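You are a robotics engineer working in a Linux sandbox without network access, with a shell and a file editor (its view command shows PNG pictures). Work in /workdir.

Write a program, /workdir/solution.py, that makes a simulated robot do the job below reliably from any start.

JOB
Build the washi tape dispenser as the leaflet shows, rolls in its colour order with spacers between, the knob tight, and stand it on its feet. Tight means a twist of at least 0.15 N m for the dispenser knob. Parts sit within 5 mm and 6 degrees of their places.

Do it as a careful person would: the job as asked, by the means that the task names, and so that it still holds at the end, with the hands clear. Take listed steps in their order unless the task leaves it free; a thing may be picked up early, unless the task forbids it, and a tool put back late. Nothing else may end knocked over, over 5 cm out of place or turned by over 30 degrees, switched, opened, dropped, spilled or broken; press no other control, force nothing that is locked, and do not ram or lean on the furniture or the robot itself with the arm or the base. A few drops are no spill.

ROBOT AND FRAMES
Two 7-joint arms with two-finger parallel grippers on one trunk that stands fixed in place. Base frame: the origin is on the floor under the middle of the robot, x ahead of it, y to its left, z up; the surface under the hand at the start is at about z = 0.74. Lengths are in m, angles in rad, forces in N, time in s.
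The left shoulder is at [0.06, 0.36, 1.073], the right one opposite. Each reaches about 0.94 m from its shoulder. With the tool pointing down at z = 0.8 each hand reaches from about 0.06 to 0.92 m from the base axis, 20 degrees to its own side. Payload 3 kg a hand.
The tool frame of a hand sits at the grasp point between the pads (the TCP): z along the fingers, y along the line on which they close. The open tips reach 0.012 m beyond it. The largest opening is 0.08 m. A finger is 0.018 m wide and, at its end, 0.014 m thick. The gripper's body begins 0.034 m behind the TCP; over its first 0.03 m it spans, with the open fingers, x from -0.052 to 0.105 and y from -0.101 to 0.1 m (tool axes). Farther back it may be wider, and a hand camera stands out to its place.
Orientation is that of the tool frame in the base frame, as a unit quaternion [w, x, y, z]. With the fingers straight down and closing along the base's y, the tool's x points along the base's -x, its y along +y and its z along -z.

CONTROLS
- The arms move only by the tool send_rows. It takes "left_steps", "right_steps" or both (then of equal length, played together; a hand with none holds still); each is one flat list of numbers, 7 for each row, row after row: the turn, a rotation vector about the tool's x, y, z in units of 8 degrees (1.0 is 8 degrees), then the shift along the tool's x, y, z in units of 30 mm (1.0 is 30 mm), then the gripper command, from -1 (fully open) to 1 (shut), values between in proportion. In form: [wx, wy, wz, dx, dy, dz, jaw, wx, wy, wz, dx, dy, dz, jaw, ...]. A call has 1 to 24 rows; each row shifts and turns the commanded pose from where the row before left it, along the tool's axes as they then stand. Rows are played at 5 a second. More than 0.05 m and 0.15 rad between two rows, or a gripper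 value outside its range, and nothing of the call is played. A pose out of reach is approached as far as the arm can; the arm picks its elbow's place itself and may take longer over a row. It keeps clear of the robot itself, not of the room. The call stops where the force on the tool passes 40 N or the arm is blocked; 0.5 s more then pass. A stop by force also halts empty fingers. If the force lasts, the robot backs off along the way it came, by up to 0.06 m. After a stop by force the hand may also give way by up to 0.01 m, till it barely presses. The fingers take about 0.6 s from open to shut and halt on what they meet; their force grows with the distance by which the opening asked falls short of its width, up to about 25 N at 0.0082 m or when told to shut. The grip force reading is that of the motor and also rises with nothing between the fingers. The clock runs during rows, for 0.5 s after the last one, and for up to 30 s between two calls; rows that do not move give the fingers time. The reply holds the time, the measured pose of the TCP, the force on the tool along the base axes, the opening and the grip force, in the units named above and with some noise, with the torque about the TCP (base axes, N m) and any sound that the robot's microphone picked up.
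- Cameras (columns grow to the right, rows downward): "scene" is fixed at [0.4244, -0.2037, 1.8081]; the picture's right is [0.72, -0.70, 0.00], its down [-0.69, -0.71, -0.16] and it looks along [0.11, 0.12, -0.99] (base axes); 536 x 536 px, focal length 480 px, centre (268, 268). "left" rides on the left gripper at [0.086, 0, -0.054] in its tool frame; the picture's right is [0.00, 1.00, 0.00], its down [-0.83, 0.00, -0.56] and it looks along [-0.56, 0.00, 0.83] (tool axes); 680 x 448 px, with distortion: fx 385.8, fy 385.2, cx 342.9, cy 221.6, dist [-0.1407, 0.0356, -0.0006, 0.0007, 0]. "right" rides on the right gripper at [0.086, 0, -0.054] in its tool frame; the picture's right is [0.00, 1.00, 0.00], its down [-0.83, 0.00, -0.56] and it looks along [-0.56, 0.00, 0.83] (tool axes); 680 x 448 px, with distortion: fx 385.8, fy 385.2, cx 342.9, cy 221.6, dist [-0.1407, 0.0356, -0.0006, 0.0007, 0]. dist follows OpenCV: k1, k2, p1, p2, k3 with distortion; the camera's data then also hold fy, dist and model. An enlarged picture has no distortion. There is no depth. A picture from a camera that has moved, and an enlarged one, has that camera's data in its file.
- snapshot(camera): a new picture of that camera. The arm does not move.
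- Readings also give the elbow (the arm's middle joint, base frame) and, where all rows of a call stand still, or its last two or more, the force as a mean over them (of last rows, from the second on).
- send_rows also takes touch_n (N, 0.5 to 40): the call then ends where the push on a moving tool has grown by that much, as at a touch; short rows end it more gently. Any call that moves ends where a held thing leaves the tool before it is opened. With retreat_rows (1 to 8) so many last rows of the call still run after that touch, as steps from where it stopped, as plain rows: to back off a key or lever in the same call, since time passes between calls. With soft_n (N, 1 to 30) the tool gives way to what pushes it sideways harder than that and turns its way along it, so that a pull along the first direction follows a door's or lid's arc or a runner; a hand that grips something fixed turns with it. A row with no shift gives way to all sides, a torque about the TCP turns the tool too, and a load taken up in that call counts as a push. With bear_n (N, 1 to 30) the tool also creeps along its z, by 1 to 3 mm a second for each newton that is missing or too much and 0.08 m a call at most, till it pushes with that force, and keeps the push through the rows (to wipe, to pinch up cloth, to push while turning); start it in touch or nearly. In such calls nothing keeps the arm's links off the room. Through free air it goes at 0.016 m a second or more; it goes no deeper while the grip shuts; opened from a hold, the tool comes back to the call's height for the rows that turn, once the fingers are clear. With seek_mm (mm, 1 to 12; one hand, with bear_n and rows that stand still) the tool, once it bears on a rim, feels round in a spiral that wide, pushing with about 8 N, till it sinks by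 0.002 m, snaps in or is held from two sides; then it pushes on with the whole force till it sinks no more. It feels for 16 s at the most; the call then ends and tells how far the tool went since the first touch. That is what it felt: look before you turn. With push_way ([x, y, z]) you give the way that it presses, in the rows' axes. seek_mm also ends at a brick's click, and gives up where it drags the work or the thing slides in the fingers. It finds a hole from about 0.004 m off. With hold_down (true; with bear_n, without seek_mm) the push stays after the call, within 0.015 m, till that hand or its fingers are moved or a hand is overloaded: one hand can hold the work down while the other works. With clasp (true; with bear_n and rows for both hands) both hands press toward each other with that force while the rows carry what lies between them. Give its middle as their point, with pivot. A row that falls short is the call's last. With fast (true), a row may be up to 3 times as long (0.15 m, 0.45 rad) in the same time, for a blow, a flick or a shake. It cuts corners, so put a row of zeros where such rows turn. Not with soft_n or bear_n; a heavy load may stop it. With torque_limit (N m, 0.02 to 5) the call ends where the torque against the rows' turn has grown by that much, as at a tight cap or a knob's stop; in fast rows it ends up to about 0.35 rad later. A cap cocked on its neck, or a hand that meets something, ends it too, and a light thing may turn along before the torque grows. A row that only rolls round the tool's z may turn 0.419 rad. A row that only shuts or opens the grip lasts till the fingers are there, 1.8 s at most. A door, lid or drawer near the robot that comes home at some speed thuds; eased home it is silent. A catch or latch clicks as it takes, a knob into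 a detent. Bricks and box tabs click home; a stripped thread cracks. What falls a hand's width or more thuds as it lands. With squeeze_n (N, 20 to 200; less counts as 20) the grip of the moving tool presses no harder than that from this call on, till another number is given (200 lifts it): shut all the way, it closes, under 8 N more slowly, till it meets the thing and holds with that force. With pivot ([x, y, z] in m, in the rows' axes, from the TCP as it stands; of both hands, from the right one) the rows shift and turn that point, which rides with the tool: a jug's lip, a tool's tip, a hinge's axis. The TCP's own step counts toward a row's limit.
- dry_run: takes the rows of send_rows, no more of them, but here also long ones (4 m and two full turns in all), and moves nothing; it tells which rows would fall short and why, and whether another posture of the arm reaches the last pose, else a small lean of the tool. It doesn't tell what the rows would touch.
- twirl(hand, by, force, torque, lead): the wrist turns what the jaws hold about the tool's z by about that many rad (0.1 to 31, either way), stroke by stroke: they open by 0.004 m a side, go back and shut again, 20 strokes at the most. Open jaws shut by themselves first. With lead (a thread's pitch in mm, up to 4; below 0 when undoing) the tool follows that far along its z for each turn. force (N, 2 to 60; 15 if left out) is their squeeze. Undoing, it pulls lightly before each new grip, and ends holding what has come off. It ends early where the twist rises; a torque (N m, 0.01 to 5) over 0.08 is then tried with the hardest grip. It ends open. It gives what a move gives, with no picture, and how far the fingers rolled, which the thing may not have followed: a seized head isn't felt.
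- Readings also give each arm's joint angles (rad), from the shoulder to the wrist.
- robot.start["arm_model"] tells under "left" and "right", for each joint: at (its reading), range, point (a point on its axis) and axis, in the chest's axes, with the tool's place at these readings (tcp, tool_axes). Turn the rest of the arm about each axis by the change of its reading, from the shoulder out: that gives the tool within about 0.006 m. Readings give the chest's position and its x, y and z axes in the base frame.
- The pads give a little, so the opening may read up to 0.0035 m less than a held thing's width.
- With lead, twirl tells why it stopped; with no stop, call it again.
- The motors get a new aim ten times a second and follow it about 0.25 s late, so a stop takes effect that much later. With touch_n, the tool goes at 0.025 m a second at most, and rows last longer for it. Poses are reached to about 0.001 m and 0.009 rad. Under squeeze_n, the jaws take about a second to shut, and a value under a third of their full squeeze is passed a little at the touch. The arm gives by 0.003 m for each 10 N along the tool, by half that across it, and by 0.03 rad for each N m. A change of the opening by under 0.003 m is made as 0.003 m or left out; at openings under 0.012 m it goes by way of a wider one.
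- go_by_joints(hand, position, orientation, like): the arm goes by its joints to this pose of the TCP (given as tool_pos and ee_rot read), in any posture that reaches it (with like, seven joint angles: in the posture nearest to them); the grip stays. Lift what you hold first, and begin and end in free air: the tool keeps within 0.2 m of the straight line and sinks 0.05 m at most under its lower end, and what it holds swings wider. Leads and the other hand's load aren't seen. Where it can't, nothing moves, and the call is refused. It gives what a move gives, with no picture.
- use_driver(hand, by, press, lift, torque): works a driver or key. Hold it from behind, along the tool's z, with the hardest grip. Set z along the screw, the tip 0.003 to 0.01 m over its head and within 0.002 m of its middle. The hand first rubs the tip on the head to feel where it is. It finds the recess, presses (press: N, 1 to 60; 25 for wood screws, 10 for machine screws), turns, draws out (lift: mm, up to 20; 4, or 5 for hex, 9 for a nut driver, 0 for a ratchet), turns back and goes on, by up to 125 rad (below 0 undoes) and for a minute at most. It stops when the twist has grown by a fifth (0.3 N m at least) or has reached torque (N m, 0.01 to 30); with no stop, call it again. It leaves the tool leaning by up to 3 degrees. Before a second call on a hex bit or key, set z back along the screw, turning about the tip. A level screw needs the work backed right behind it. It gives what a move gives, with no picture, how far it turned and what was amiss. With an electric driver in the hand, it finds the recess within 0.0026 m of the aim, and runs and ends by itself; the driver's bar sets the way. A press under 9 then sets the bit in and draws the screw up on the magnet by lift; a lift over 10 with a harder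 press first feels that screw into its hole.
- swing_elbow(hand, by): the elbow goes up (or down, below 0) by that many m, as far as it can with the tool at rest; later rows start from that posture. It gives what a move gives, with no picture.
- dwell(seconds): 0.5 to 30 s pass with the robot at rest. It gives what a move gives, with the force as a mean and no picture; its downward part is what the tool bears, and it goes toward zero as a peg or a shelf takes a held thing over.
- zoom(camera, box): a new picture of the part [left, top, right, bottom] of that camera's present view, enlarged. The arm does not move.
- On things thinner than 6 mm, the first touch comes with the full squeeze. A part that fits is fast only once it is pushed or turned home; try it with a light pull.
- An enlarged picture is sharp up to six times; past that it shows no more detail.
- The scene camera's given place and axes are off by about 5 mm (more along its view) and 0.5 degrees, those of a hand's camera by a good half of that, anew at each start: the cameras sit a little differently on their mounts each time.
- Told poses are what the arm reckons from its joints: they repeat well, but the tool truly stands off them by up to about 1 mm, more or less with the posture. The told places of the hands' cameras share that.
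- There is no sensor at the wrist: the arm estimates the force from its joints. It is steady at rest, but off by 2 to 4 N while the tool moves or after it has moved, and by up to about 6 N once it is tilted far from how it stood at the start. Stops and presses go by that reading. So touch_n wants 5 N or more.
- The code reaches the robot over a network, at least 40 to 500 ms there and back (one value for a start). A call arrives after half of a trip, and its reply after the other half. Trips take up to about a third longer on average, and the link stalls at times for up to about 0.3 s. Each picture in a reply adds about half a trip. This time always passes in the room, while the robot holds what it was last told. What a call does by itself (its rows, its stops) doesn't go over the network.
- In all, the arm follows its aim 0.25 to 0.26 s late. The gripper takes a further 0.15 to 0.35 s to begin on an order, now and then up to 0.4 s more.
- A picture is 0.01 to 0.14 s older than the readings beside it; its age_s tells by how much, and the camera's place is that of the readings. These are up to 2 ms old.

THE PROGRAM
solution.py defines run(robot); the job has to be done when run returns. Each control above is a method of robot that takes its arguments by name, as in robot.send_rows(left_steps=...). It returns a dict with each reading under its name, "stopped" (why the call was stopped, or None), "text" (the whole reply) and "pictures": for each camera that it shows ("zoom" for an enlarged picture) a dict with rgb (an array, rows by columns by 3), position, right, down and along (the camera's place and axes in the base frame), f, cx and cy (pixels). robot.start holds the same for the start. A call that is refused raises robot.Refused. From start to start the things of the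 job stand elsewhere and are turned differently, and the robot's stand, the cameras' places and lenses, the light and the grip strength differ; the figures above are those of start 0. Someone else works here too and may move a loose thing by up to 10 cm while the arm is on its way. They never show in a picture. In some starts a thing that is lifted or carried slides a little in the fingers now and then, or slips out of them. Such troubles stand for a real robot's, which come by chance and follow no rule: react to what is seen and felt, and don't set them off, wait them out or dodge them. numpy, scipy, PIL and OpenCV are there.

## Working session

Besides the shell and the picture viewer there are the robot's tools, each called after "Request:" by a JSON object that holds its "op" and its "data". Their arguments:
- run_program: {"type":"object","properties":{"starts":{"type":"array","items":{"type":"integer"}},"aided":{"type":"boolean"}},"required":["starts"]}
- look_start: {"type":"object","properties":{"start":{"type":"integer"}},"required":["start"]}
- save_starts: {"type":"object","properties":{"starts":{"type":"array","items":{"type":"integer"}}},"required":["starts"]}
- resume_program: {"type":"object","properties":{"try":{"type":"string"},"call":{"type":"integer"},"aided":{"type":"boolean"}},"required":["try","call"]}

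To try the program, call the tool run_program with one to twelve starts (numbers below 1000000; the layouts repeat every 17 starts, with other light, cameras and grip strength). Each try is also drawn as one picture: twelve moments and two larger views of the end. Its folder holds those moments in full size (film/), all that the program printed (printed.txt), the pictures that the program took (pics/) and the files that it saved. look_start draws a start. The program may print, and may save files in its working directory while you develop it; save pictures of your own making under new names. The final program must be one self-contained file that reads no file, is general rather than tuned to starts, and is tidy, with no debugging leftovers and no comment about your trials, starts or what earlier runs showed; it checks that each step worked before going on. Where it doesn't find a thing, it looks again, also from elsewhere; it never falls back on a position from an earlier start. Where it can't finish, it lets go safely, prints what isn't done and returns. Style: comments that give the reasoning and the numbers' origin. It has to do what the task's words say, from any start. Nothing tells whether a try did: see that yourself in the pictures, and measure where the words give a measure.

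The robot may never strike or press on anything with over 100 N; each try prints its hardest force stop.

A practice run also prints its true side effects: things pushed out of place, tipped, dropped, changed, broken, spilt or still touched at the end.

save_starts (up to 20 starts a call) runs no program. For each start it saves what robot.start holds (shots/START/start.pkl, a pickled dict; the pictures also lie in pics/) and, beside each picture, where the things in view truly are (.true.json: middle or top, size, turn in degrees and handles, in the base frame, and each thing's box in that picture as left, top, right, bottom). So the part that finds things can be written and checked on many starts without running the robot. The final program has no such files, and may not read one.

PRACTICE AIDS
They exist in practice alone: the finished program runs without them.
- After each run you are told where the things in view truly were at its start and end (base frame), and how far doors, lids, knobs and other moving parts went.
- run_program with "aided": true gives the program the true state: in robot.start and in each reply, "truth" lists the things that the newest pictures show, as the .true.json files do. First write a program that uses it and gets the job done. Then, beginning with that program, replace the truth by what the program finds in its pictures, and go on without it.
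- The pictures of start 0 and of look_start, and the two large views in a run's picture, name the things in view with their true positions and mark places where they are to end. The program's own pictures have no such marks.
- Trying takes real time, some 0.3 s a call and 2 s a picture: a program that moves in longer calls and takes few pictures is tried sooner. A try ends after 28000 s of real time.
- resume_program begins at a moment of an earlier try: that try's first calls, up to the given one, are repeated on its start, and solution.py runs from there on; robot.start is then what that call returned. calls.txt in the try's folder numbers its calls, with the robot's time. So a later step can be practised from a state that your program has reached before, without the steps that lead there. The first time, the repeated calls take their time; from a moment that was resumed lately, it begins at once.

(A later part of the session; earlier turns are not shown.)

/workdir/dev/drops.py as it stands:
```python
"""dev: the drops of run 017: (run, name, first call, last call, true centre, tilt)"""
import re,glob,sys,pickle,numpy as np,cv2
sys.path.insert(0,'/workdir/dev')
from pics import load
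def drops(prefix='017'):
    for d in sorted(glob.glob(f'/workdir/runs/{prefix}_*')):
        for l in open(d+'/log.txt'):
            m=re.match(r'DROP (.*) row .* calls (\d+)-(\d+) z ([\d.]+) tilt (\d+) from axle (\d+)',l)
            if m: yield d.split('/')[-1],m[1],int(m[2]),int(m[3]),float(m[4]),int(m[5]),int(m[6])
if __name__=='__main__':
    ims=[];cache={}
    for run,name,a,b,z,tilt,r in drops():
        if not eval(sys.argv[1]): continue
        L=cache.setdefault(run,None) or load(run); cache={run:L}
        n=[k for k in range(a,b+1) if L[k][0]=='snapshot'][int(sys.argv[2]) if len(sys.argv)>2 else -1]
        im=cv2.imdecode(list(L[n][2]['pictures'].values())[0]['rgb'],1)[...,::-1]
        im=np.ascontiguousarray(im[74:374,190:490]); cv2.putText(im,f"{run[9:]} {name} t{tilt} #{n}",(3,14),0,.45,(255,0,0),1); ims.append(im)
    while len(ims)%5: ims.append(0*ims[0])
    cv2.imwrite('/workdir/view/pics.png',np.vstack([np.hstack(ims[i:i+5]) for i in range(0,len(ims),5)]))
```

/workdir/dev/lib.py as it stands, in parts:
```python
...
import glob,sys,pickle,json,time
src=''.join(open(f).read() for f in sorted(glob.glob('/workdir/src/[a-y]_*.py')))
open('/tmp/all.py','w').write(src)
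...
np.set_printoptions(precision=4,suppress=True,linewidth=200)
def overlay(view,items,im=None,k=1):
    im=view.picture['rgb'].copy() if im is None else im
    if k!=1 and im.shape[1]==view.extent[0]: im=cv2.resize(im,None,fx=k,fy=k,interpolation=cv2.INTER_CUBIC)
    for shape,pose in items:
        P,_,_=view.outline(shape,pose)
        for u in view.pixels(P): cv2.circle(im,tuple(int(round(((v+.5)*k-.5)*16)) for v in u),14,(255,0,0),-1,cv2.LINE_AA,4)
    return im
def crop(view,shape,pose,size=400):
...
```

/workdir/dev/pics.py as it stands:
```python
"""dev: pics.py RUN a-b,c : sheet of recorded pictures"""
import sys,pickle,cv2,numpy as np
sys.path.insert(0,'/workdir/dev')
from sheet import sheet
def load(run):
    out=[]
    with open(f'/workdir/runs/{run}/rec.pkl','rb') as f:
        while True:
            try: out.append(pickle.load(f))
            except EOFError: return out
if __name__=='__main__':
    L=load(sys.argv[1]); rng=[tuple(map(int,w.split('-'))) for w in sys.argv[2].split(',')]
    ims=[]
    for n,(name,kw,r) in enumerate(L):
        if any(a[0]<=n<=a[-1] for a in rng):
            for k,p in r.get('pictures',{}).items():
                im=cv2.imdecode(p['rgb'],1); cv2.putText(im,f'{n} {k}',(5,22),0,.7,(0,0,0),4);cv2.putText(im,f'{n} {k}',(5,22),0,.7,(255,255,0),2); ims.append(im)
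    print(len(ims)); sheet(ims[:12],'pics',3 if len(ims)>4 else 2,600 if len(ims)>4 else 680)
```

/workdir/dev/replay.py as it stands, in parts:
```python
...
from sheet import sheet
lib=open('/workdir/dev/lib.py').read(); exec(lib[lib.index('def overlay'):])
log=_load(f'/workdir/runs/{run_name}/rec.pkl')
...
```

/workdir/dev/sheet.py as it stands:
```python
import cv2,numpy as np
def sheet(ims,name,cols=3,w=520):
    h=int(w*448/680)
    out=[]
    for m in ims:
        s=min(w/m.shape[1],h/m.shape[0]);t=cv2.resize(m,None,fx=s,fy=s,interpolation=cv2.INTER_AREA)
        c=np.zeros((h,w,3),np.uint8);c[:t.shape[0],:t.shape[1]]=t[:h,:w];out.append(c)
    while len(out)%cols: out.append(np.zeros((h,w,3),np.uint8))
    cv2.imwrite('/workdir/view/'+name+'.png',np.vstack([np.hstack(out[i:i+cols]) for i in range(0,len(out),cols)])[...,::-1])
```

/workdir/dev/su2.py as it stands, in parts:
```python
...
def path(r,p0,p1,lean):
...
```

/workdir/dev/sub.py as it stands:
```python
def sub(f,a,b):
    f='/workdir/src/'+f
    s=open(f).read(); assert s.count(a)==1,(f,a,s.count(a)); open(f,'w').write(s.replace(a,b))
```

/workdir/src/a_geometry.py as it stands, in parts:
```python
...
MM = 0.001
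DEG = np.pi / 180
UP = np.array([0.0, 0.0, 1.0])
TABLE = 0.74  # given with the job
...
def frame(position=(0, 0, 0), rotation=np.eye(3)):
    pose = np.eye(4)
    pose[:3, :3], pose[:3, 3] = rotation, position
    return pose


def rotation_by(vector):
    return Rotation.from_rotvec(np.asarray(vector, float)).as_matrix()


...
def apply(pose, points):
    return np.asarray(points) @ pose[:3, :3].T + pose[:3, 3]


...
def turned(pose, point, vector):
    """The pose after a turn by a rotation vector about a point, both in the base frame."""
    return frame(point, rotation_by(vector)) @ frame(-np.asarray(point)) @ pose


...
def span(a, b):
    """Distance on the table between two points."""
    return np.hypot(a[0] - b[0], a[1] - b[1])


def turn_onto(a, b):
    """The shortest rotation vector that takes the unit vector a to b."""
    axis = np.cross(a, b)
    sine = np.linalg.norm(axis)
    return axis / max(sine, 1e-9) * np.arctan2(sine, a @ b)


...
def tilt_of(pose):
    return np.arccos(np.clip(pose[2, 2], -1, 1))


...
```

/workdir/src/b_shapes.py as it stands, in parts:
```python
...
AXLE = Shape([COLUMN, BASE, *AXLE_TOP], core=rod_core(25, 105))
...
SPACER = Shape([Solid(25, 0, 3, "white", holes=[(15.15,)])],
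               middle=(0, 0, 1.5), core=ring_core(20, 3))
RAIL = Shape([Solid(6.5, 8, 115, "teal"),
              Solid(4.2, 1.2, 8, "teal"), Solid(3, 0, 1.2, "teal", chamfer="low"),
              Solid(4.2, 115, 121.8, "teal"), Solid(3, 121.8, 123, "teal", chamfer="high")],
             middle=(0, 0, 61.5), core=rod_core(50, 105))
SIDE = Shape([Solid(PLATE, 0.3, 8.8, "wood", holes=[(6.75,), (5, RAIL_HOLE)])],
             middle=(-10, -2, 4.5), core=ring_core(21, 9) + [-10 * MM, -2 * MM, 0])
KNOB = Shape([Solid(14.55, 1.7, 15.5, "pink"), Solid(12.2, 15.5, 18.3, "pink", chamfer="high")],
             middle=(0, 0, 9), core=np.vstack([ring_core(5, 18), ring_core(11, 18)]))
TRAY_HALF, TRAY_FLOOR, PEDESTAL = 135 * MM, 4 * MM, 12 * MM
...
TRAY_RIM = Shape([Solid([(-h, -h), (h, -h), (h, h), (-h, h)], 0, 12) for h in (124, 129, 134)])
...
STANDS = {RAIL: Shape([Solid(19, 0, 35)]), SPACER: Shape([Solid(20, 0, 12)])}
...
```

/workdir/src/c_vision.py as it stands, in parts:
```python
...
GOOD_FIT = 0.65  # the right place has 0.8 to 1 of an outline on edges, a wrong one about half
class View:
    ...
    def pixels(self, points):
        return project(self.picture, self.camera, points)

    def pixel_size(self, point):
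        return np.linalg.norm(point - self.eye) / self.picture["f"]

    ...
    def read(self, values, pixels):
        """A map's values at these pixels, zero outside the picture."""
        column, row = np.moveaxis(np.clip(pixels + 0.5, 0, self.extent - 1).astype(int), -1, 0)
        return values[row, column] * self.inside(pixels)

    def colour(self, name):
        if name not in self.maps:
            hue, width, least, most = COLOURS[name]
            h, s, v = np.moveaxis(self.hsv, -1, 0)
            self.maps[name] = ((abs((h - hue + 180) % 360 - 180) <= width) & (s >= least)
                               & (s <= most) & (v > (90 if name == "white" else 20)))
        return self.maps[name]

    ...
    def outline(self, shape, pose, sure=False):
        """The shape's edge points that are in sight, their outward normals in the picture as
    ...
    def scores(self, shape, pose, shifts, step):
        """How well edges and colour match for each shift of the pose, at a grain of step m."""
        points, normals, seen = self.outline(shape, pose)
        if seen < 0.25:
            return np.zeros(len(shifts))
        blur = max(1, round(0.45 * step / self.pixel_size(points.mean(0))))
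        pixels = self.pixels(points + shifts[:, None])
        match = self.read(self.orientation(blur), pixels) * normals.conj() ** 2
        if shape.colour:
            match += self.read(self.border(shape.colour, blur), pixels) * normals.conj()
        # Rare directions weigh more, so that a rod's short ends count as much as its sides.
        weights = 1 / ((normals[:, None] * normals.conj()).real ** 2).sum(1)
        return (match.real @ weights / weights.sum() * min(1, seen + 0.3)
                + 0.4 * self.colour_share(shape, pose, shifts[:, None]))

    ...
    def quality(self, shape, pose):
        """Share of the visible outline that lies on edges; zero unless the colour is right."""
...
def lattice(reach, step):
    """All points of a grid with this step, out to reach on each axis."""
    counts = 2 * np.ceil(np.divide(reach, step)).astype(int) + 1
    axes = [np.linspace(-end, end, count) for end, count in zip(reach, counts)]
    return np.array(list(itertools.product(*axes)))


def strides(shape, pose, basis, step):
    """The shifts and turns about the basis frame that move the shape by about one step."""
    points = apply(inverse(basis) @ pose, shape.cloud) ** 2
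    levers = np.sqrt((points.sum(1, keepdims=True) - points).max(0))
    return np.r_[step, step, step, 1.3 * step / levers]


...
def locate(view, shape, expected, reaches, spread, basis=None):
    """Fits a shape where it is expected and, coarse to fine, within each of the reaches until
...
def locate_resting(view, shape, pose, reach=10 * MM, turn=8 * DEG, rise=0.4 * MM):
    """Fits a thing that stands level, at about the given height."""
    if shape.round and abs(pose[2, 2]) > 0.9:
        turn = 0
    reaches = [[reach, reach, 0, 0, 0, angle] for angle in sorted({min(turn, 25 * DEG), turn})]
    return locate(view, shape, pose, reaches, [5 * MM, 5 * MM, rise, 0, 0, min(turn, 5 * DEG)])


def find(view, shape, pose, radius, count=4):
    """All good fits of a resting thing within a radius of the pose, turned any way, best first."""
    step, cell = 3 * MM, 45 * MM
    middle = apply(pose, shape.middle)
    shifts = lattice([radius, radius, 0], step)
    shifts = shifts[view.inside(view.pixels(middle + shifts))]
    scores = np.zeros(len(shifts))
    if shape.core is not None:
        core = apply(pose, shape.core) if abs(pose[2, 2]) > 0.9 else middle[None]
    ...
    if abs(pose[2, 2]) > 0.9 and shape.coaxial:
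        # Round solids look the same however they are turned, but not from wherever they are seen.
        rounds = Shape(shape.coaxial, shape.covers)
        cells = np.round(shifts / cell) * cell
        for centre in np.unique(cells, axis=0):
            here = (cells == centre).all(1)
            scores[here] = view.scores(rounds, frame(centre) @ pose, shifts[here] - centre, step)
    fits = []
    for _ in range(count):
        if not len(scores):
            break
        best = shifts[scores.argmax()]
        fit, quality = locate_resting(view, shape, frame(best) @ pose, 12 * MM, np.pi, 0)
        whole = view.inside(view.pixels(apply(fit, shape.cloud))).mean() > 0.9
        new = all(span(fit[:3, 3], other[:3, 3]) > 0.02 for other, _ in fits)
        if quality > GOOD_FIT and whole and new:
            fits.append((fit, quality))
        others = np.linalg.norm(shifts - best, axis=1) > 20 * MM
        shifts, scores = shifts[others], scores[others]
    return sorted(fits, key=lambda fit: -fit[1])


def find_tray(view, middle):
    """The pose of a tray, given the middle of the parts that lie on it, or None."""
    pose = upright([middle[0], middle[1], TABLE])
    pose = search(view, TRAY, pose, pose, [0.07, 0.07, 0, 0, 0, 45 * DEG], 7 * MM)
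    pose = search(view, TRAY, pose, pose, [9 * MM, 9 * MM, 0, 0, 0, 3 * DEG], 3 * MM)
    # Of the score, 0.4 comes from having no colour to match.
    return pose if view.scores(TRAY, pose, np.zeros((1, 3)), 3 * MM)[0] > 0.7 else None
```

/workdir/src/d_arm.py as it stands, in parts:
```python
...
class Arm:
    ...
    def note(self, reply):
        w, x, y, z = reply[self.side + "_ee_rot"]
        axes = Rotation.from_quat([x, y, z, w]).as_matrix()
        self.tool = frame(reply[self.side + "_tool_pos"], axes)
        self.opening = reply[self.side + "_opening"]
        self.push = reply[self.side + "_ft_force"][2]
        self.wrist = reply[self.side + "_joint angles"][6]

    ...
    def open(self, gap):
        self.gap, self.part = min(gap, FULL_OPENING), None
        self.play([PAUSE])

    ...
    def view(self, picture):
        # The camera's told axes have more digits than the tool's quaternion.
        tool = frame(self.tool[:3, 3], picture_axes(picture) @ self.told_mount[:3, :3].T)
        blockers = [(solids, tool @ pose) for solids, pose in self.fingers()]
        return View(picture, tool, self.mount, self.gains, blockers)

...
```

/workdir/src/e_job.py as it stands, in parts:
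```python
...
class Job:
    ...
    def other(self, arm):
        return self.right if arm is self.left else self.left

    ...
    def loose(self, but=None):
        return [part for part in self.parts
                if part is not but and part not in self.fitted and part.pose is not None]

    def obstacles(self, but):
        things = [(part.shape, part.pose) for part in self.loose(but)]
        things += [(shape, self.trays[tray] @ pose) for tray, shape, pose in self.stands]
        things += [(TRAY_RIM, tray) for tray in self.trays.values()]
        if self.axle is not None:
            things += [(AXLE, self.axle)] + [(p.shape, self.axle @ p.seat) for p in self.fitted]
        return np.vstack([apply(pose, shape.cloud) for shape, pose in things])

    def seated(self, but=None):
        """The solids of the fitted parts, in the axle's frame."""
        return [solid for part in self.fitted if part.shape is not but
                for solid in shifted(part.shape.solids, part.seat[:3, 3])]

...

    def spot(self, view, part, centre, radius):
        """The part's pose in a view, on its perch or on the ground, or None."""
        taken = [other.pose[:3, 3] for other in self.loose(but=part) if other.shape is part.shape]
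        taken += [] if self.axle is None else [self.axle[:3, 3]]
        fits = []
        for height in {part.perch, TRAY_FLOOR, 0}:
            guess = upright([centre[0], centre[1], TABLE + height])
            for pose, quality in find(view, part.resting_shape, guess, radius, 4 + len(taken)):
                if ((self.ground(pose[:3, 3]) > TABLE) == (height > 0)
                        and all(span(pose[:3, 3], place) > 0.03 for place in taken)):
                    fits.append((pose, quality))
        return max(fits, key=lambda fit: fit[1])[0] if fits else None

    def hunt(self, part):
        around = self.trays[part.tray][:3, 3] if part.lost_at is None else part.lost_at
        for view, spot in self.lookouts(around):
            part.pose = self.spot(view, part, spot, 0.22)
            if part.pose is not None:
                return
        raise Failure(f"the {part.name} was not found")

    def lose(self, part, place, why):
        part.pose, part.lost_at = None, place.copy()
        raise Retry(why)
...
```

```bash
cd /workdir && cat > dev/fall_collect.py <<'E'
"""dev: collect drop views into one pickle"""
import sys,pickle,numpy as np
sys.path.insert(0,'/workdir/dev')
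from drops import drops
from pics import load
out=[];cache={}
for run,name,a,b,z,tilt,r in drops():
    L=cache.get(run) or load(run); cache={run:L}
    st=pickle.load(open(f'/workdir/runs/{run}/state.pkl','rb'))
    views=[]
    for n in range(a,b+1):
        if L[n][0]=='snapshot':
            side=L[n][1]['camera']; k=n
            while side+'_tool_pos' not in L[k][2]: k-=1
            views.append(dict(n=n,side=side,pic=L[n][2]['pictures'][side],reply={x:y for x,y in L[k][2].items() if x.startswith(side)},truth=L[n][2]['truth']))
    ts=[t for v in views for t in v['truth'] if abs(t['centre'][2]*1e3-z)<.06 and t['tilt']==tilt and name.split()[0] in t['name'] and abs(np.hypot(*(np.array(t['centre'][:2])-st['axle'][:2,3]))*1e3-r)<1.5]
    if not ts: print('no truth',run,name); continue
    start={k:v for k,v in L[0][2].items() if k!='truth'}
    out.append(dict(run=run,name=name,true=ts[0],views=views,state=st,start=start))
pickle.dump(out,open('/workdir/dev/falls.pkl','wb')); print(len(out)); print(out[0]['true'])
E
python dev/fall_collect.py
cat > dev/fall_test.py <<'E'
"""dev: fall_test.py FILTER VIEW : find_fallen on the recorded drops"""
import sys,glob,pickle,time,types
src=''.join(open(f).read() for f in sorted(glob.glob('/workdir/src/[a-y]_*.py')))
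exec(compile(src,'/tmp/cur.py','exec'))
np.set_printoptions(precision=1,suppress=True,linewidth=200); cv2.setNumThreads(1)
sys.path.insert(0,'/workdir/dev')
from sheet import sheet
lib=open('/workdir/dev/lib.py').read(); exec(lib[lib.index('def overlay'):])
D=pickle.load(open('/workdir/dev/falls.pkl','rb'))
def dec(p): return dict(p,rgb=cv2.imdecode(p['rgb'],1))
def setup(d):
    start=dict(d['start'],pictures={k:dec(p) for k,p in d['start']['pictures'].items()})
    job=Job(types.SimpleNamespace(start=start)); st=d['state']
    for a in job.arms: a.mount=st['mounts'][a.side]
    job.trays,job.axle,job.site=st['trays'],st['axle'],st['site']
    job.stands=[(s,STANDS[RAIL if k=='rail' else SPACER],q) for s,k,q in st['stands']]
    return job,next(p for p in job.parts if p.name==d['name'])
def getview(job,v):
    arm=getattr(job,v['side']); arm.note(v['reply']); return arm.view(dec(v['pic']))
def one(i):
    d=D[i]; job,part=setup(d); true=np.array(d['true']['centre'])
    v=d['views'][int(sys.argv[2])]; view=getview(job,v)
    # like things that lie elsewhere are known to the program
    others=[np.array(t['centre']) for t in v['truth'] if 'disc' in t['name'] and np.linalg.norm(t['centre']-true)>.002] if part.shape is SPACER else []
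    for p,o in zip([p for p in job.parts if p.shape is SPACER and p is not part],others): p.pose=frame(o-[0,0,.0015])
    t=time.process_time(); centre=apply(view.camera,[0,0,(view.eye[2]-TABLE)/-view.camera[2,2]])
    pose=job.spot(view,part,centre,0.2); t=time.process_time()-t
    tag=f"{i} {d['run'][9:]} {d['name']} z{true[2]*1e3:.0f} t{d['true']['tilt']}"
    if pose is None:
        px=view.pixels(true).astype(int); im=np.ascontiguousarray(cv2.resize(cv2.getRectSubPix(view.picture['rgb'],(170,112),tuple(map(float,px))),(680,448)))
        return tag+f" NONE {t:.0f}s",True,im
    mid=apply(pose,[-.0125,-.002,.0045] if part.shape is SIDE else part.shape.middle); e=(mid-true)*1e3
    tl=np.degrees(tilt_of(pose)); tt=d['true']['tilt']
    if part.shape not in(KNOB,SIDE): tl,tt=min(tl,180-tl),min(tt,180-tt)
    return tag+f" err {e} tilt {tl:.0f} q {view.quality(part.shape,pose):.2f} {t:.0f}s",np.linalg.norm(e)>5 or abs(tl-tt)>8,crop(view,part.shape,pose)
if __name__=='__main__':
    from multiprocessing import Pool
    idx=[i for i,d in enumerate(D) if eval(sys.argv[1],dict(i=i,name=d['name'],t=d['true']['tilt']))]
    ims=[]
    with Pool(2) as P:
        for line,bad,im in P.imap(one,idx):
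            print(line,'  <<<<<' if bad else '',flush=True)
            if bad: cv2.putText(im,line[:30],(5,25),0,.7,(0,0,255),2); ims.append(im)
    if ims: sheet(ims[:12],'rep',3 if len(ims)>4 else 2,500)
E
sed -n '/def overlay/,$p' dev/lib.py
```

```text
79
{'name': 'pink washi roll', 'centre': [0.711, 0.142, 0.76], 'size': [0.043, 0.043, 0.015], 'yaw': -104.0, 'tilt': 24, 'foot_top_z': [0.741, 0.779]}
def overlay(view,items,im=None,k=1):
    im=view.picture['rgb'].copy() if im is None else im
    if k!=1 and im.shape[1]==view.extent[0]: im=cv2.resize(im,None,fx=k,fy=k,interpolation=cv2.INTER_CUBIC)
    for shape,pose in items:
        P,_,_=view.outline(shape,pose)
        for u in view.pixels(P): cv2.circle(im,tuple(int(round(((v+.5)*k-.5)*16)) for v in u),14,(255,0,0),-1,cv2.LINE_AA,4)
    return im
def crop(view,shape,pose,size=400):
    q=view.quality(shape,pose);P,_,_=view.outline(shape,pose)
    if len(P)<2: return view.picture['rgb']
    u=view.pixels(P);c=(u.max(0)+u.min(0))/2;h=(u.max(0)-u.min(0)).max()/2*1.15+4;k=size/2/h
    im=cv2.warpAffine(view.picture['rgb'],np.array([[k,0,size*.76-k*c[0]],[0,k,size/2-k*c[1]]]),(int(size*1.52),size),flags=cv2.INTER_CUBIC)
    P,N,_=view.outline(shape,pose);S=view.outline(shape,pose,True)[0]
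    f=view.read(view.orientation(max(1,round(.3*MM/view.pixel_size(P.mean(0))))),view.pixels(P))*N.conj()**2
    m=f.real>np.maximum(.7*abs(f),.1);S={tuple(x) for x in S.round(7)};s=np.array([tuple(x) in S for x in P.round(7)])
    for p,a,b in zip((view.pixels(P)-c)*k+[size*.76,size/2],m,s):
        cv2.circle(im,tuple(int(round(v*16)) for v in p),22,((0,255,0) if a else (255,0,0)) if b else ((0,255,255) if a else (0,0,255)),-1,cv2.LINE_AA,4)
    cv2.putText(im,'%.2f'%q,(5,20),0,.7,(0,0,0),4);cv2.putText(im,'%.2f'%q,(5,20),0,.7,(255,255,0),2)
    return im
from pics import load as load_log
SHAPES=dict(ROLLS,spacer=SPACER,rail=RAIL,side=SIDE,knob=KNOB,axle=AXLE)
_logs={}
def cases(run,caller=None,shape=None):
    """yields (record, view) of a collected run"""
    if run not in _logs: _logs[run]=load_log(run)
    L=_logs[run];seen=set()
    for r in pickle.load(open(f'/workdir/runs/{run}/fits.pkl','rb')):
        if caller and r['caller']!=caller or shape and r['shape'] not in shape or (r['n'],r['shape']) in seen: continue
        seen.add((r['n'],r['shape']))
        n=r['n']
        while not L[n][2].get('pictures'): n-=1
        p=dict(list(L[n][2]['pictures'].values())[0]);p['rgb']=cv2.imdecode(p['rgb'],1)
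        a=Arm.__new__(Arm);a.opening=r['opening']
        yield r,View(p,r['tool'],r['mount'],r['gains'],[(s,r['tool']@T) for s,T in a.fingers()])
def true_of(r,point):
    return min(r['truth'],key=lambda t:np.linalg.norm(np.array(t['centre'])-point))
def ortho(T): return frame(T[:3,3],Rotation.from_matrix(T[:3,:3]).as_matrix())
_cases=cases
def cases(*a,**k):
    for r,v in _cases(*a,**k):
        for key in ('tool','mount','guess','fit','held'):
            if r[key] is not None: r[key]=ortho(r[key])
        yield r,View(v.picture,r['tool'],r['mount'],r['gains'],[(s,ortho(T)) for s,T in v.blockers])
```

```bash
cd /workdir && python - <<'E'
import sys; sys.path.insert(0,'dev')
from sub import sub
sub('c_vision.py','''def find_tray(view, middle):''','''def locate_tilted(view, shape, pose, reach=8 * MM):
    """Fits a thing that may lean any way. Its distance only shows in its size, so is less exact."""
    spin, basis = 8 * DEG * (not shape.round), pose @ frame(shape.middle)
    tilt = 4 * strides(shape, pose, basis, 3 * MM)[3:5].min()
    return locate(view, shape, pose, [[reach, reach, reach, tilt, tilt, spin]],
                  [8 * MM, 8 * MM, 8 * MM, tilt, tilt, spin], basis)


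def tumbles(shape, steepest, step):
    """Yields the orientations that are tilted by up to an angle, about one step apart."""
    stride = strides(shape, frame(), frame(shape.middle), step)[3:]
    for tilt in lattice([steepest, steepest, 0], 1.5 * stride[:2].min()):
        if np.linalg.norm(tilt) <= steepest:
            for yaw in [0] if shape.round else np.arange(0, 2 * np.pi, stride[2]):
                yield rotation_by(tilt) @ rotation_by(UP * yaw)


def fallen_poses(view, shape, centre, radius, steepest):
    """Yields rough poses, best first, of a thing whose lowest point is as high as the centre."""
    step, size = 4 * MM, int(45 * MM / view.pixel_size(centre)) + 1
    coloured = cv2.blur(np.float32(view.colour(shape.colour)), (size, size)) > 0.08
    shifts, trials = lattice([radius, radius, 0], step), []
    for axes in tumbles(shape, steepest, step):
        middle = centre - UP * ((shape.cloud - shape.middle) @ axes[2]).min()
        pose = frame(middle - axes @ shape.middle, axes)
        likely = shifts[view.read(coloured, view.pixels(middle + shifts))]
        if len(likely):
            scores = view.scores(shape, pose, likely, step)
            trials += [(scores[k], frame(likely[k]) @ pose) for k in peaks(likely, scores, 8)]
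    poses = [pose for _, pose in sorted(trials, key=lambda trial: -trial[0])]
    ...


def find_tray(view, middle):''')
E
echo
```

```text
(no output)
```

```bash
cd /workdir && python - <<'E'
import sys,re; sys.path.insert(0,'dev')
from sub import sub
s=open('src/c_vision.py').read()
a=s.index('def fallen_poses'); b=s.index('def find_tray')
s=s[:a]+'''def fallen_poses(view, shape, centre, radius, steepest):
    """Rough poses, best first, for a thing whose lowest point is about as high as the centre."""
    step, size = 4 * MM, int(45 * MM / view.pixel_size(centre)) + 1
    coloured = cv2.blur(np.float32(view.colour(shape.colour)), (size, size)) > 0.08
    shifts = lattice([radius, radius, 0], step)
    best, poses = np.zeros(len(shifts)), np.zeros((len(shifts), 4, 4))
    for axes in tumbles(shape, steepest, step):
        middle = centre - UP * ((shape.cloud - shape.middle) @ axes[2]).min()
        pose, scores = frame(middle - axes @ shape.middle, axes), np.zeros(len(shifts))
        likely = view.read(coloured, view.pixels(middle + shifts))
        scores[likely] = view.scores(shape, pose, shifts[likely], step)
        poses[scores > best], best = pose, np.maximum(best, scores)
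    return [frame(shifts[k]) @ poses[k] for k in peaks(shifts, best, 12) if best[k] > 0]


'''+s[b:]
s=s.replace('''    for _ in range(count):
        if not len(scores):
            break
        best = shifts[scores.argmax()]
        fit, quality = locate_resting(view, shape, frame(best) @ pose, 12 * MM, np.pi, 0)
''','''    for index in peaks(shifts, scores, count):
        fit, quality = locate_resting(view, shape, frame(shifts[index]) @ pose, 12 * MM, np.pi, 0)
''').replace('''        others = np.linalg.norm(shifts - best, axis=1) > 20 * MM
        shifts, scores = shifts[others], scores[others]
''','').replace('''def find(view, shape''','''def peaks(shifts, scores, count):
    """The indices of the best scores whose shifts lie at least 20 mm apart."""
    left, found = np.argsort(-scores, kind="stable"), []
    while len(left) and len(found) < count:
        found.append(left[0])
        left = left[np.linalg.norm(shifts[left] - shifts[left[0]], axis=1) > 20 * MM]
    return found


def find(view, shape''')
s=s.replace("        if seen < 0.25:\n","        if seen < 0.25 or not len(shifts):\n")
open('src/c_vision.py','w').write(s)
s=open('src/e_job.py').read()
a=s.index('    def spot(self'); b=s.index('    def hunt(self')
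s=s[:a]+'''    def spot(self, view, part, centre, radius):
        """The pose of a part that has been moved or has fallen, or None. It may lie any way on
        the ground or on other things, or have caught on top of the axle."""
        steepest = {SIDE: 40, KNOB: 180}.get(part.shape, 90) * DEG
        ground = np.array([*centre[:2], TABLE + TRAY_FLOOR / 2])
        guesses = fallen_poses(view, part.shape, ground, radius, steepest)
        top = self.axle[:3, 3] + UP * 0.105
        if span(top, centre) < radius:
            guesses += fallen_poses(view, part.shape, top, 0.04, steepest)[:2]
        view.blockers += [(shape.solids, pose) for shape, pose in self.things(but=part)]
        fits = [locate_tilted(view, part.shape, guess) for guess in guesses
                if view.outline(part.shape, guess)[2] > 0.5]
        pose, quality = max(fits, key=lambda fit: fit[1], default=(None, 0))
        return self.settled(view, part, pose) if quality > GOOD_FIT else None

    def settled(self, view, part, pose):
        """Moves a fit that nearly touches the ground along the line of sight until it does."""
        points = apply(pose, part.shape.cloud)
        gap = min(point[2] - self.ground(point) for point in points)
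        sight = apply(pose, part.shape.middle) - view.eye
        return frame(-gap * sight / sight[2]) @ pose if gap < 5 * MM else pose

'''+s[b:]
a=s.index('    def obstacles(self'); b=s.index('    def seated(self')
s=s[:a]+'''    def things(self, but):
        """The shapes and poses of what stands on the table and the trays."""
        things = [(part.shape, part.pose) for part in self.loose(but)]
        things += [(shape, self.trays[tray] @ pose) for tray, shape, pose in self.stands]
        if self.axle is not None:
            things += [(AXLE, self.axle)] + [(p.shape, self.axle @ p.seat) for p in self.fitted]
        return things

    def obstacles(self, but):
        things = self.things(but) + [(TRAY_RIM, tray) for tray in self.trays.values()]
        return np.vstack([apply(pose, shape.cloud) for shape, pose in things])

'''+s[b:]
open('src/e_job.py','w').write(s)
E
timeout 560 python dev/fall_test.py "'roll' in name" 0
```

```text
0 0 pink roll z760 t24 err [-0.4 -0.6 -0. ] tilt 25 q 0.98 21s 
2 0 green roll z754 t20 err [-0.5 -0.6  0.9] tilt 21 q 1.00 19s 
6 0 purple roll z752 t168 err [-2.1  0.8  0.2] tilt 13 q 0.97 20s 
8 1 pink roll z766 t0 err [ 1.3 -0.1 -0.8] tilt 1 q 1.00 20s 
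10 1 green roll z751 t0 err [ 0.3 -0.4  1.3] tilt 2 q 0.98 22s 
15 1 purple roll z751 t0 err [ 0.2 -0.5  1.1] tilt 2 q 0.96 23s 
17 10 pink roll z747 t180 err [ 0.3 -0.6  0.6] tilt 0 q 0.98 21s 
19 10 green roll z747 t0 err [-0.3  0.6  1. ] tilt 1 q 1.00 22s 
22 10 purple roll z747 t0 err [-0.5  0.9  1.1] tilt 2 q 0.96 21s 
24 2 pink roll z747 t180 err [ 1.9 -0.2  0.9] tilt 1 q 1.00 20s 
26 2 green roll z761 t11 err [ 2.  -0.7 -2. ] tilt 12 q 1.00 20s 
31 2 purple roll z751 t0 err [-0.7  0.1  0.9] tilt 1 q 0.97 20s 
33 3 pink roll z857 t33 err [ 1.5  0.9 -2.8] tilt 33 q 0.98 16s 
34 3 green roll z751 t0 err [1.5 0.7 1.2] tilt 2 q 1.00 22s 
39 3 purple roll z751 t0 err [1.3 0.9 0.9] tilt 1 q 0.93 20s 
41 4 pink roll z751 t0 err [-1.4  0.1  1.1] tilt 1 q 1.00 19s 
43 4 green roll z753 t17 err [-0.7  0.8  0.8] tilt 18 q 1.00 19s 
46 4 purple roll z747 t0 err [-0.9  1.2  0.8] tilt 1 q 0.87 20s 
48 6 pink roll z857 t33 err [ 1.   0.7 -2.9] tilt 34 q 0.98 19s 
50 6 green roll z751 t0 err [-0.8 -0.3  1.1] tilt 2 q 1.00 23s 
54 6 purple roll z752 t13 err [-0.3  0.2 -0.1] tilt 12 q 0.94 19s 
56 7 pink roll z747 t0 err [-0.7  0.6  0.8] tilt 1 q 1.00 19s 
57 7 green roll z857 t33 err [ 0.8 -0.9 -1.7] tilt 35 q 0.76 11s 
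62 7 purple roll z751 t0 err [-0.6  1.3  1. ] tilt 1 q 0.92 22s 
64 8 pink roll z751 t0 err [-0.5  0.1  1.2] tilt 2 q 1.00 20s 
66 8 green roll z747 t0 err [-1.   0.1  1.2] tilt 2 q 1.00 16s 
71 8 purple roll z747 t0 err [-0.4 -0.1  0.8] tilt 1 q 0.98 19s 
73 9 pink roll z857 t33 err [ 0.9  0.9 -1.7] tilt 32 q 0.98 13s 
```

```bash
cd /workdir && timeout 570 python dev/fall_test.py "'spacer' in name or 'knob' in name" 0
```

```text
1 0 spacer 1 z741 t0 err [-0.4  0.4  2.1] tilt 4 q 0.96 25s 
4 0 spacer 3 z751 t12 err [-0.6  0.5 -0.4] tilt 12 q 0.98 22s 
5 0 knob z753 t0 err [-2.6  0.1  2.9] tilt 20 q 0.99 14s   <<<<<
9 1 spacer 1 z741 t180 err [ -4.  -87.2  27.6] tilt 76 q 0.93 25s   <<<<<
11 1 spacer 2 z747 t167 err [-0.4  1.4  0.1] tilt 13 q 0.95 22s 
13 1 spacer 3 z747 t13 err [   9.2 -207.5   20.5] tilt 66 q 0.69 20s   <<<<<
14 1 knob z749 t0 err [-0.3 -0.6 -0.4] tilt 5 q 0.99 13s 
18 10 spacer 1 z852 t38 err [  44.8 -265.2  -83.4] tilt 77 q 0.77 20s   <<<<<
21 10 knob z753 t0 err [-5.7  0.3  5.9] tilt 140 q 0.99 13s   <<<<<
25 2 spacer 1 z752 t17 err [-6.4 -0.6 11.9] tilt 49 q 0.84 22s   <<<<<
27 2 spacer 2 z852 t37 NONE 21s   <<<<<
29 2 spacer 3 z753 t152 err [ 1. -1. -0.] tilt 28 q 1.00 27s 
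30 2 knob z758 t20 err [-0.8 -0.6 -0.3] tilt 154 q 0.99 15s   <<<<<
35 3 spacer 2 z741 t180 err [1.8 0.7 1.5] tilt 2 q 0.97 27s 
37 3 spacer 3 z741 t180 err [0.5 1.3 1.7] tilt 3 q 0.97 24s 
38 3 knob z753 t0 err [-2.4  2.   4.3] tilt 28 q 0.99 15s   <<<<<
42 4 spacer 1 z752 t15 err [-0.8  0.9 -0.1] tilt 15 q 0.99 25s 
45 4 knob z749 t0 err [-4.  -0.9  5.9] tilt 140 q 0.99 11s   <<<<<
49 6 spacer 1 z741 t0 err [-0.3  1.   0.7] tilt 0 q 0.91 22s 
52 6 spacer 3 z751 t14 err [-0.   1.1  0. ] tilt 13 q 0.99 23s 
53 6 knob z749 t0 err [-4.2 -0.4  6. ] tilt 139 q 0.99 15s   <<<<<
58 7 spacer 2 z752 t16 err [-8.  -1.2 13.3] tilt 55 q 0.97 23s   <<<<<
60 7 spacer 3 z751 t12 err [ 0.1  0.6 -1.3] tilt 10 q 0.98 21s 
61 7 knob z753 t0 err [ 0.3  0.5 -1.1] tilt 2 q 0.99 14s 
65 8 spacer 1 z852 t43 err [ 1.4 -0.1 -2.1] tilt 45 q 0.99 25s 
67 8 spacer 2 z748 t15 err [  19.2 -217.4   20.9] tilt 80 q 0.82 22s   <<<<<
69 8 spacer 3 z745 t9 err [ 0.3  0.8 -1.1] tilt 6 q 0.97 20s 
70 8 knob z749 t180 err [-8.5 -2.8 12.2] tilt 33 q 0.99 13s   <<<<<
74 9 spacer 2 z747 t167 err [ 0.3 -0.4  0.4] tilt 14 q 0.95 22s 
76 9 spacer 3 z755 t5 err [ 5.4  1.8 -8.2] tilt 3 q 0.99 19s   <<<<<
77 9 knob z749 t0 err [-10.8   2.9  14.5] tilt 48 q 0.99 11s   <<<<<
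```

View /workdir/view/rep.png

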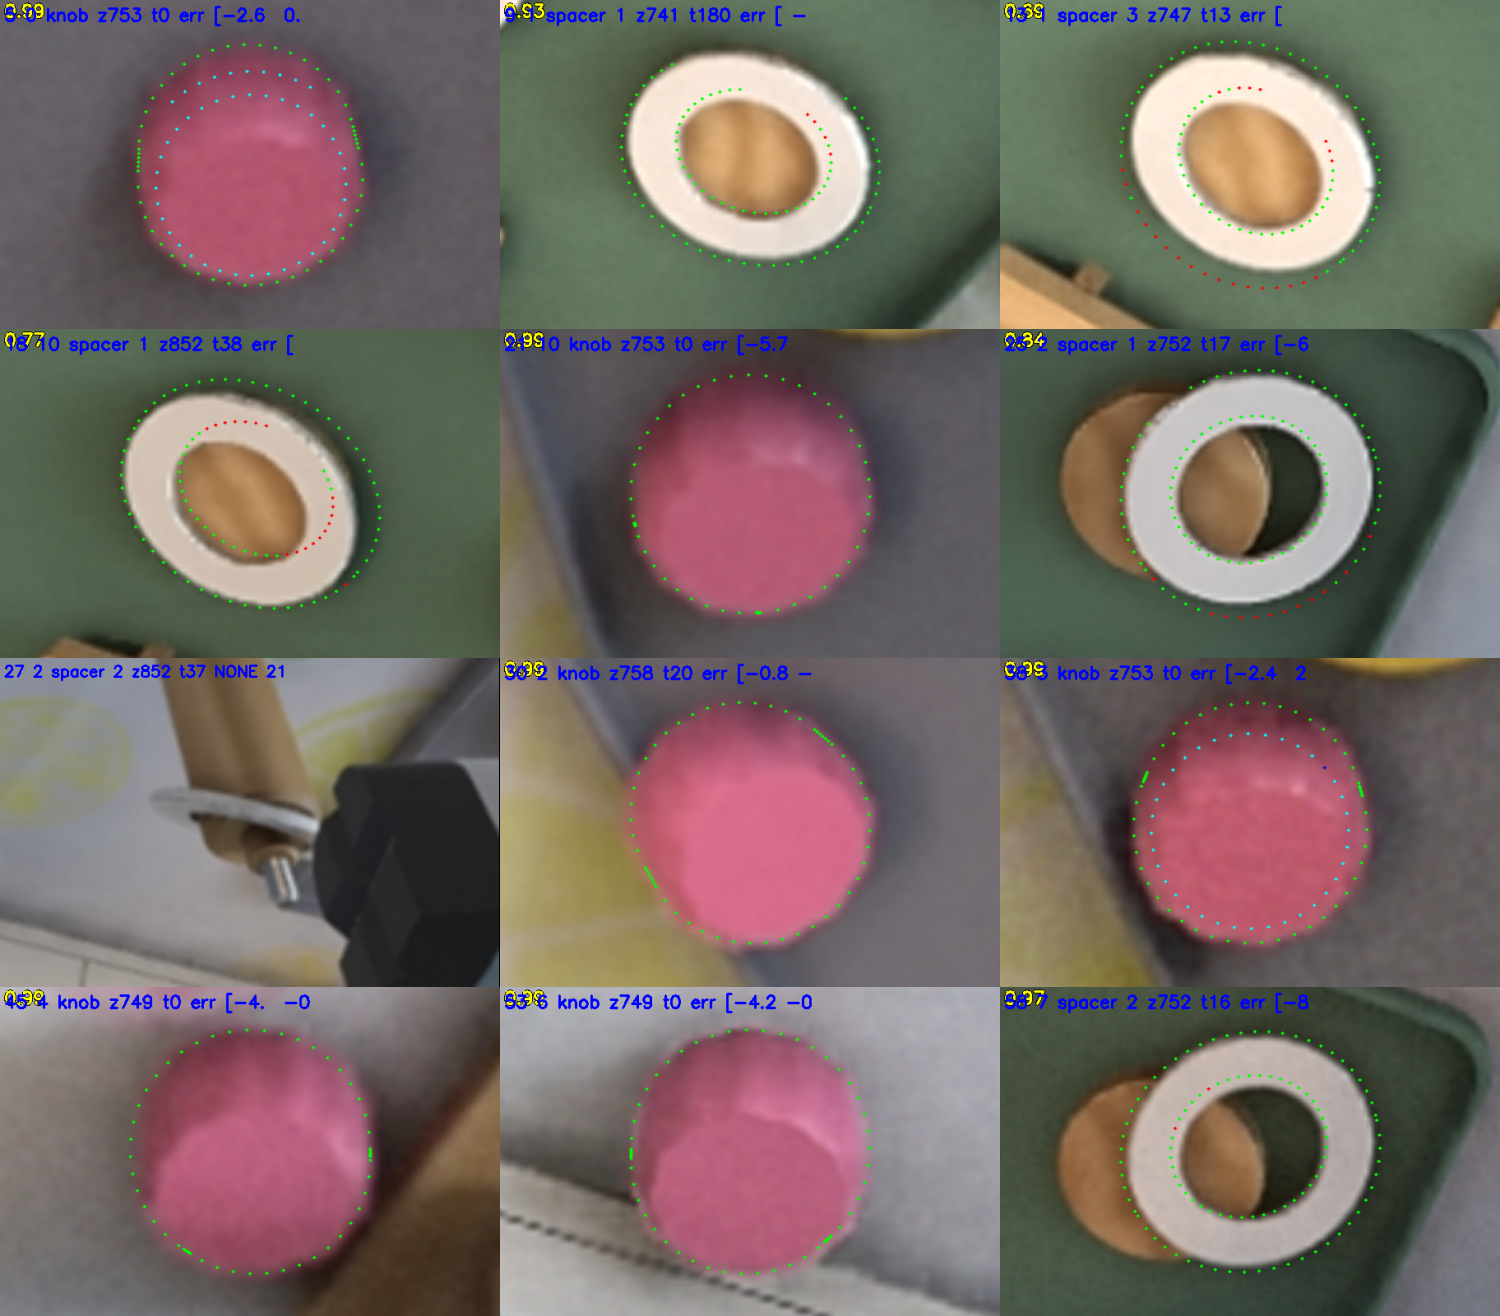

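```bash
cd /workdir && python - <<'E'
import sys,re; sys.path.insert(0,'dev')
from sub import sub
s=open('src/c_vision.py').read()
a=s.index('def locate_tilted'); b=s.index('def tumbles')
s=s[:a]+'''def locate_tilted(view, shape, pose):
    """Fits a thing that may lean any way. Its distance only shows in its size, so is less exact."""
    angles = np.array([15, 15, 8 * (not shape.round)]) * DEG
    return locate(view, shape, pose, [np.r_[8 * MM, 8 * MM, 8 * MM, angles]],
                  np.r_[8 * MM, 8 * MM, 8 * MM, angles / 2], pose @ frame(shape.middle))


'''+s[b:]
open('src/c_vision.py','w').write(s)
s=open('src/e_job.py').read()
a=s.index('    def spot(self'); b=s.index('    def hunt(self')
s=s[:a]+'''    def spot(self, view, part, centre, radius):
        """The pose of a part that has been moved or has fallen, or None. It may lie on the
        ground, lean on something or have caught on top of the axle."""
        shape, top = part.shape, self.axle[:3, 3] + UP * 0.105
        # Propped on a 12 mm rim or on another part, a ring leans by up to 30 deg, and hanging
        # on the axle's neck by 45 deg. The knob's outline is too round to tell its tilt.
        steepest = {RAIL: 90, KNOB: 0}.get(shape, 30) * DEG
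        guesses = fallen_poses(view, shape, np.r_[centre[:2], TABLE + 2 * MM], radius, steepest)
        if span(top, centre) < radius and shape is not RAIL:
            guesses += fallen_poses(view, shape, top, 0.04, 1.6 * steepest)[:2]
        view.blockers += [(other.solids, pose) for other, pose in self.things(but=part)]
        fits = [self.fit_fallen(view, shape, guess) for guess in guesses
                if view.outline(shape, guess)[2] > 0.5]
        taken = [other.pose[:3, 3] for other in self.loose(but=part)]
        fits = [(pose, quality) for pose, quality in fits if quality > GOOD_FIT
                and all(np.linalg.norm(pose[:3, 3] - place) > 12 * MM for place in taken)]
        return max(fits, key=lambda fit: fit[1])[0] if fits else None

    def fit_fallen(self, view, shape, guess):
        """Takes the part to lie flat if that fits nearly as well as leaning does."""
        def lowered(pose, height):  # along the line of sight, which keeps its place in the picture
            sight = apply(pose, shape.middle) - view.eye
            return frame(-height * sight / sight[2]) @ pose

        def gap(pose):
            return min(point[2] - self.ground(point) for point in apply(pose, shape.cloud))

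        pose, quality = locate_tilted(view, shape, guess)
        flat = turned(pose, apply(pose, shape.middle), turn_onto(pose[:3, 2], UP))
        if shape is not RAIL and gap(pose) < 0.03:
            flat, flat_quality = locate_resting(view, shape, lowered(flat, gap(flat)), 3 * MM)
            if flat_quality > quality - 0.04:
                return flat, flat_quality
        return lowered(pose, gap(pose) * (gap(pose) < 4 * MM)), quality

'''+s[b:]
open('src/e_job.py','w').write(s)
E
sed -n '/^def lattice/,/^def strides/p' src/c_vision.py | head -8; timeout 570 python dev/fall_test.py "'spacer' in name or 'knob' in name" 0
```

```text
def lattice(reach, step):
    """All points of a grid with this step, out to reach on each axis."""
    counts = 2 * np.ceil(np.divide(reach, step)).astype(int) + 1
    axes = [np.linspace(-end, end, count) for end, count in zip(reach, counts)]
    return np.array(list(itertools.product(*axes)))


def strides(shape, pose, basis, step):
1 0 spacer 1 z741 t0 err [ 0.4  0.4 -0.5] tilt 0 q 0.98 7s 
4 0 spacer 3 z751 t12 err [ 2.1 -0.4 -5.5] tilt 0 q 0.98 7s   <<<<<
5 0 knob z753 t0 err [ 1.5 -0.7 -1.8] tilt 0 q 0.99 9s 
9 1 spacer 1 z741 t180 err [ 0.1  0.9 -0.4] tilt 0 q 0.93 10s 
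11 1 spacer 2 z747 t167 err [ 2.6  3.5 -5.7] tilt 0 q 0.93 9s   <<<<<
13 1 spacer 3 z747 t13 err [ 2.6  3.3 -5.5] tilt 0 q 0.91 10s   <<<<<
14 1 knob z749 t0 err [ 0.6 -1.  -1.7] tilt 0 q 0.99 8s 
18 10 spacer 1 z852 t38 err [  69.7    5.5 -110.6] tilt 0 q 0.66 7s   <<<<<
21 10 knob z753 t0 err [ 0.  -0.4 -1.8] tilt 0 q 0.99 9s 
25 2 spacer 1 z752 t17 err [-0.3  0.6  0.5] tilt 17 q 1.00 9s 
27 2 spacer 2 z852 t37 NONE 9s   <<<<<
29 2 spacer 3 z753 t152 err [ 1.  -1.  -0.1] tilt 28 q 1.00 12s 
30 2 knob z758 t20 err [ 1.3 -0.9 -2.2] tilt 20 q 0.99 9s 
35 3 spacer 2 z741 t180 err [ 2.3  0.1 -0.6] tilt 0 q 0.96 12s 
37 3 spacer 3 z741 t180 err [0.5 1.3 1.7] tilt 3 q 0.97 13s 
38 3 knob z753 t0 err [ 2.4  0.7 -1.7] tilt 0 q 0.99 8s 
42 4 spacer 1 z752 t15 err [-0.9  0.9  0.1] tilt 15 q 0.99 10s 
45 4 knob z749 t0 err [ 0.5  1.4 -1.7] tilt 0 q 0.99 6s 
49 6 spacer 1 z741 t0 err [ 0.8  1.3 -1.1] tilt 0 q 0.91 10s 
52 6 spacer 3 z751 t14 err [-0.   1.1  0. ] tilt 13 q 0.99 7s 
53 6 knob z749 t0 err [ 0.9  1.  -1.7] tilt 0 q 0.99 7s 
58 7 spacer 2 z752 t16 err [ 2.2  1.5 -6.5] tilt 0 q 0.97 8s   <<<<<
60 7 spacer 3 z751 t12 err [ 0.1  0.6 -1.2] tilt 10 q 0.98 6s 
61 7 knob z753 t0 err [ 0.6  0.5 -1.6] tilt 0 q 0.99 9s 
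65 8 spacer 1 z852 t43 err [ 1.2 -1.3 -2.3] tilt 34 q 0.98 9s   <<<<<
67 8 spacer 2 z748 t15 err [ 2.3  1.7 -6.6] tilt 0 q 0.99 8s   <<<<<
69 8 spacer 3 z745 t9 err [ 0.3  0.8 -1.1] tilt 6 q 0.97 7s 
70 8 knob z749 t180 err [ 0.7  0.7 -1.6] tilt 0 q 0.99 9s   <<<<<
74 9 spacer 2 z747 t167 err [ 4.2  1.4 -5.6] tilt 0 q 0.97 7s   <<<<<
76 9 spacer 3 z755 t5 err [ 6.5  2.2 -9.6] tilt 0 q 0.99 6s   <<<<<
77 9 knob z749 t0 err [ 0.2 -0.9 -1.8] tilt 0 q 0.99 3s 
```

```bash
cd /workdir && python - <<'E'
import sys,re; sys.path.insert(0,'dev')
from sub import sub
sub('e_job.py','''        def gap(pose):
            return min(point[2] - self.ground(point) for point in apply(pose, shape.cloud))

        pose, quality = locate_tilted(view, shape, guess)
        flat = turned(pose, apply(pose, shape.middle), turn_onto(pose[:3, 2], UP))
        if shape is not RAIL and gap(pose) < 0.03:
            flat, flat_quality = locate_resting(view, shape, lowered(flat, gap(flat)), 3 * MM)
            if flat_quality > quality - 0.04:
                return flat, flat_quality
        return lowered(pose, gap(pose) * (gap(pose) < 4 * MM)), quality
''','''        pose, quality = locate_tilted(view, shape, guess)
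        gap = min(point[2] - self.ground(point) for point in apply(pose, shape.cloud))
        if shape is not RAIL and gap < 0.03:
            flat = turned(pose, apply(pose, shape.middle), turn_onto(pose[:3, 2], UP))
            flat = lowered(flat, flat[2, 3] - self.ground(flat[:3, 3]))
            flat, flat_quality = locate_resting(view, shape, flat, 3 * MM, rise=0)
            if flat_quality > quality - 0.04:
                return flat, flat_quality
        return lowered(pose, gap if gap < 4 * MM else 0), quality
''')
sub('e_job.py',"for pose, quality in fits if quality > GOOD_FIT\n","for pose, quality in fits if quality > GOOD_FIT + 0.1\n")
s=open('dev/fall_test.py').read()
s=s.replace("pose=job.spot(view,part,centre,0.2);","pose=job.spot(view,part,*((centre,0.2) if sys.argv[2]=='0' else (true+[.005,.005,0],0.06)));")
open('dev/fall_test.py','w').write(s)
E
timeout 570 python dev/fall_test.py "'spacer' in name or 'knob' in name" -1
```

```text
1 0 spacer 1 z741 t0 err [0.2 0.5 0.9] tilt 1 q 0.88 10s 
4 0 spacer 3 z751 t12 err [-0.1 -0.  -0.6] tilt 11 q 0.99 9s 
5 0 knob z753 t0 err [ 0.5 -0.6  0. ] tilt 0 q 0.99 4s 
9 1 spacer 1 z741 t180 err [0.7 0.5 2. ] tilt 3 q 0.87 10s 
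11 1 spacer 2 z747 t167 err [ 2.8  2.7 -5.5] tilt 0 q 0.95 10s   <<<<<
13 1 spacer 3 z747 t13 err [ 2.1  2.4 -5.5] tilt 0 q 0.87 9s   <<<<<
14 1 knob z749 t0 err [ 1.1 -1.2  0. ] tilt 0 q 0.99 8s 
18 10 spacer 1 z852 t38 err [ 2.8  1.7 -4.8] tilt 40 q 0.95 10s   <<<<<
21 10 knob z753 t0 err [-0.4  0.5  0. ] tilt 0 q 0.99 5s 
25 2 spacer 1 z752 t17 err [0.  0.5 0.5] tilt 16 q 1.00 10s 
27 2 spacer 2 z852 t37 err [ 3.2  2.2 -4.6] tilt 37 q 0.79 10s   <<<<<
29 2 spacer 3 z753 t152 err [ 1.  -1.  -0.2] tilt 27 q 1.00 9s 
30 2 knob z758 t20 err [ 0.3 -4.9 -5. ] tilt 0 q 0.99 8s   <<<<<
35 3 spacer 2 z741 t180 err [1.7 0.4 0.5] tilt 0 q 0.96 10s 
37 3 spacer 3 z741 t180 err [0.5 1.3 1.7] tilt 3 q 0.96 10s 
38 3 knob z753 t0 err [1.2 1.4 0. ] tilt 0 q 0.99 7s 
42 4 spacer 1 z752 t15 err [-0.4  0.1 -0.1] tilt 15 q 0.98 9s 
45 4 knob z749 t0 err [-0.5  0.9  0. ] tilt 0 q 0.99 5s 
49 6 spacer 1 z741 t0 err [0.2 0.9 0.5] tilt 0 q 0.92 10s 
52 6 spacer 3 z751 t14 err [-0.1  0.1  0.5] tilt 14 q 0.99 10s 
53 6 knob z749 t0 err [0.1 0.5 0. ] tilt 0 q 0.99 10s 
58 7 spacer 2 z752 t16 err [ 0.2  0.7 -0.1] tilt 15 q 1.00 11s 
60 7 spacer 3 z751 t12 err [ 0.3  0.4 -0.5] tilt 12 q 0.99 8s 
61 7 knob z753 t0 err [-0.6  0.4  0. ] tilt 0 q 0.99 6s 
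65 8 spacer 1 z852 t43 err [ 1.2 -1.3 -2.3] tilt 34 q 0.98 9s   <<<<<
67 8 spacer 2 z748 t15 err [ 2.3  0.7 -6.5] tilt 0 q 0.99 11s   <<<<<
69 8 spacer 3 z745 t9 err [ 0.9  0.2 -3.5] tilt 0 q 0.98 9s   <<<<<
70 8 knob z749 t180 err [-0.6  0.9  0. ] tilt 0 q 0.92 6s   <<<<<
74 9 spacer 2 z747 t167 err [ 3.2  1.5 -5.5] tilt 0 q 0.99 11s   <<<<<
76 9 spacer 3 z755 t5 err [ 1.1 -1.2 -2.6] tilt 4 q 0.99 9s 
77 9 knob z749 t0 err [-0.5  0.3  0. ] tilt 0 q 0.99 6s 
```

```bash
cd /workdir && timeout 570 python dev/fall_test.py "'rail' in name or 'side' in name" 0
```

```text
3 0 side z756 t0 err [ 5.6 -1.2 -7.5] tilt 0 q 0.96 285s   <<<<<
7 0 rail z820 t22 err [ 6.6 -1.8 -6.2] tilt 23 q 0.94 23s   <<<<<
12 1 side z756 t0 err [ 4.4  2.5 -7.5] tilt 0 q 0.96 203s   <<<<<
16 1 rail z747 t90 NONE 28s   <<<<<
20 10 side z753 t18 err [ 0.1 -0.6 -0.5] tilt 18 q 0.99 249s 
23 10 rail z755 t100 err [-6.3  0.8  6.1] tilt 74 q 0.56 23s   <<<<<
```

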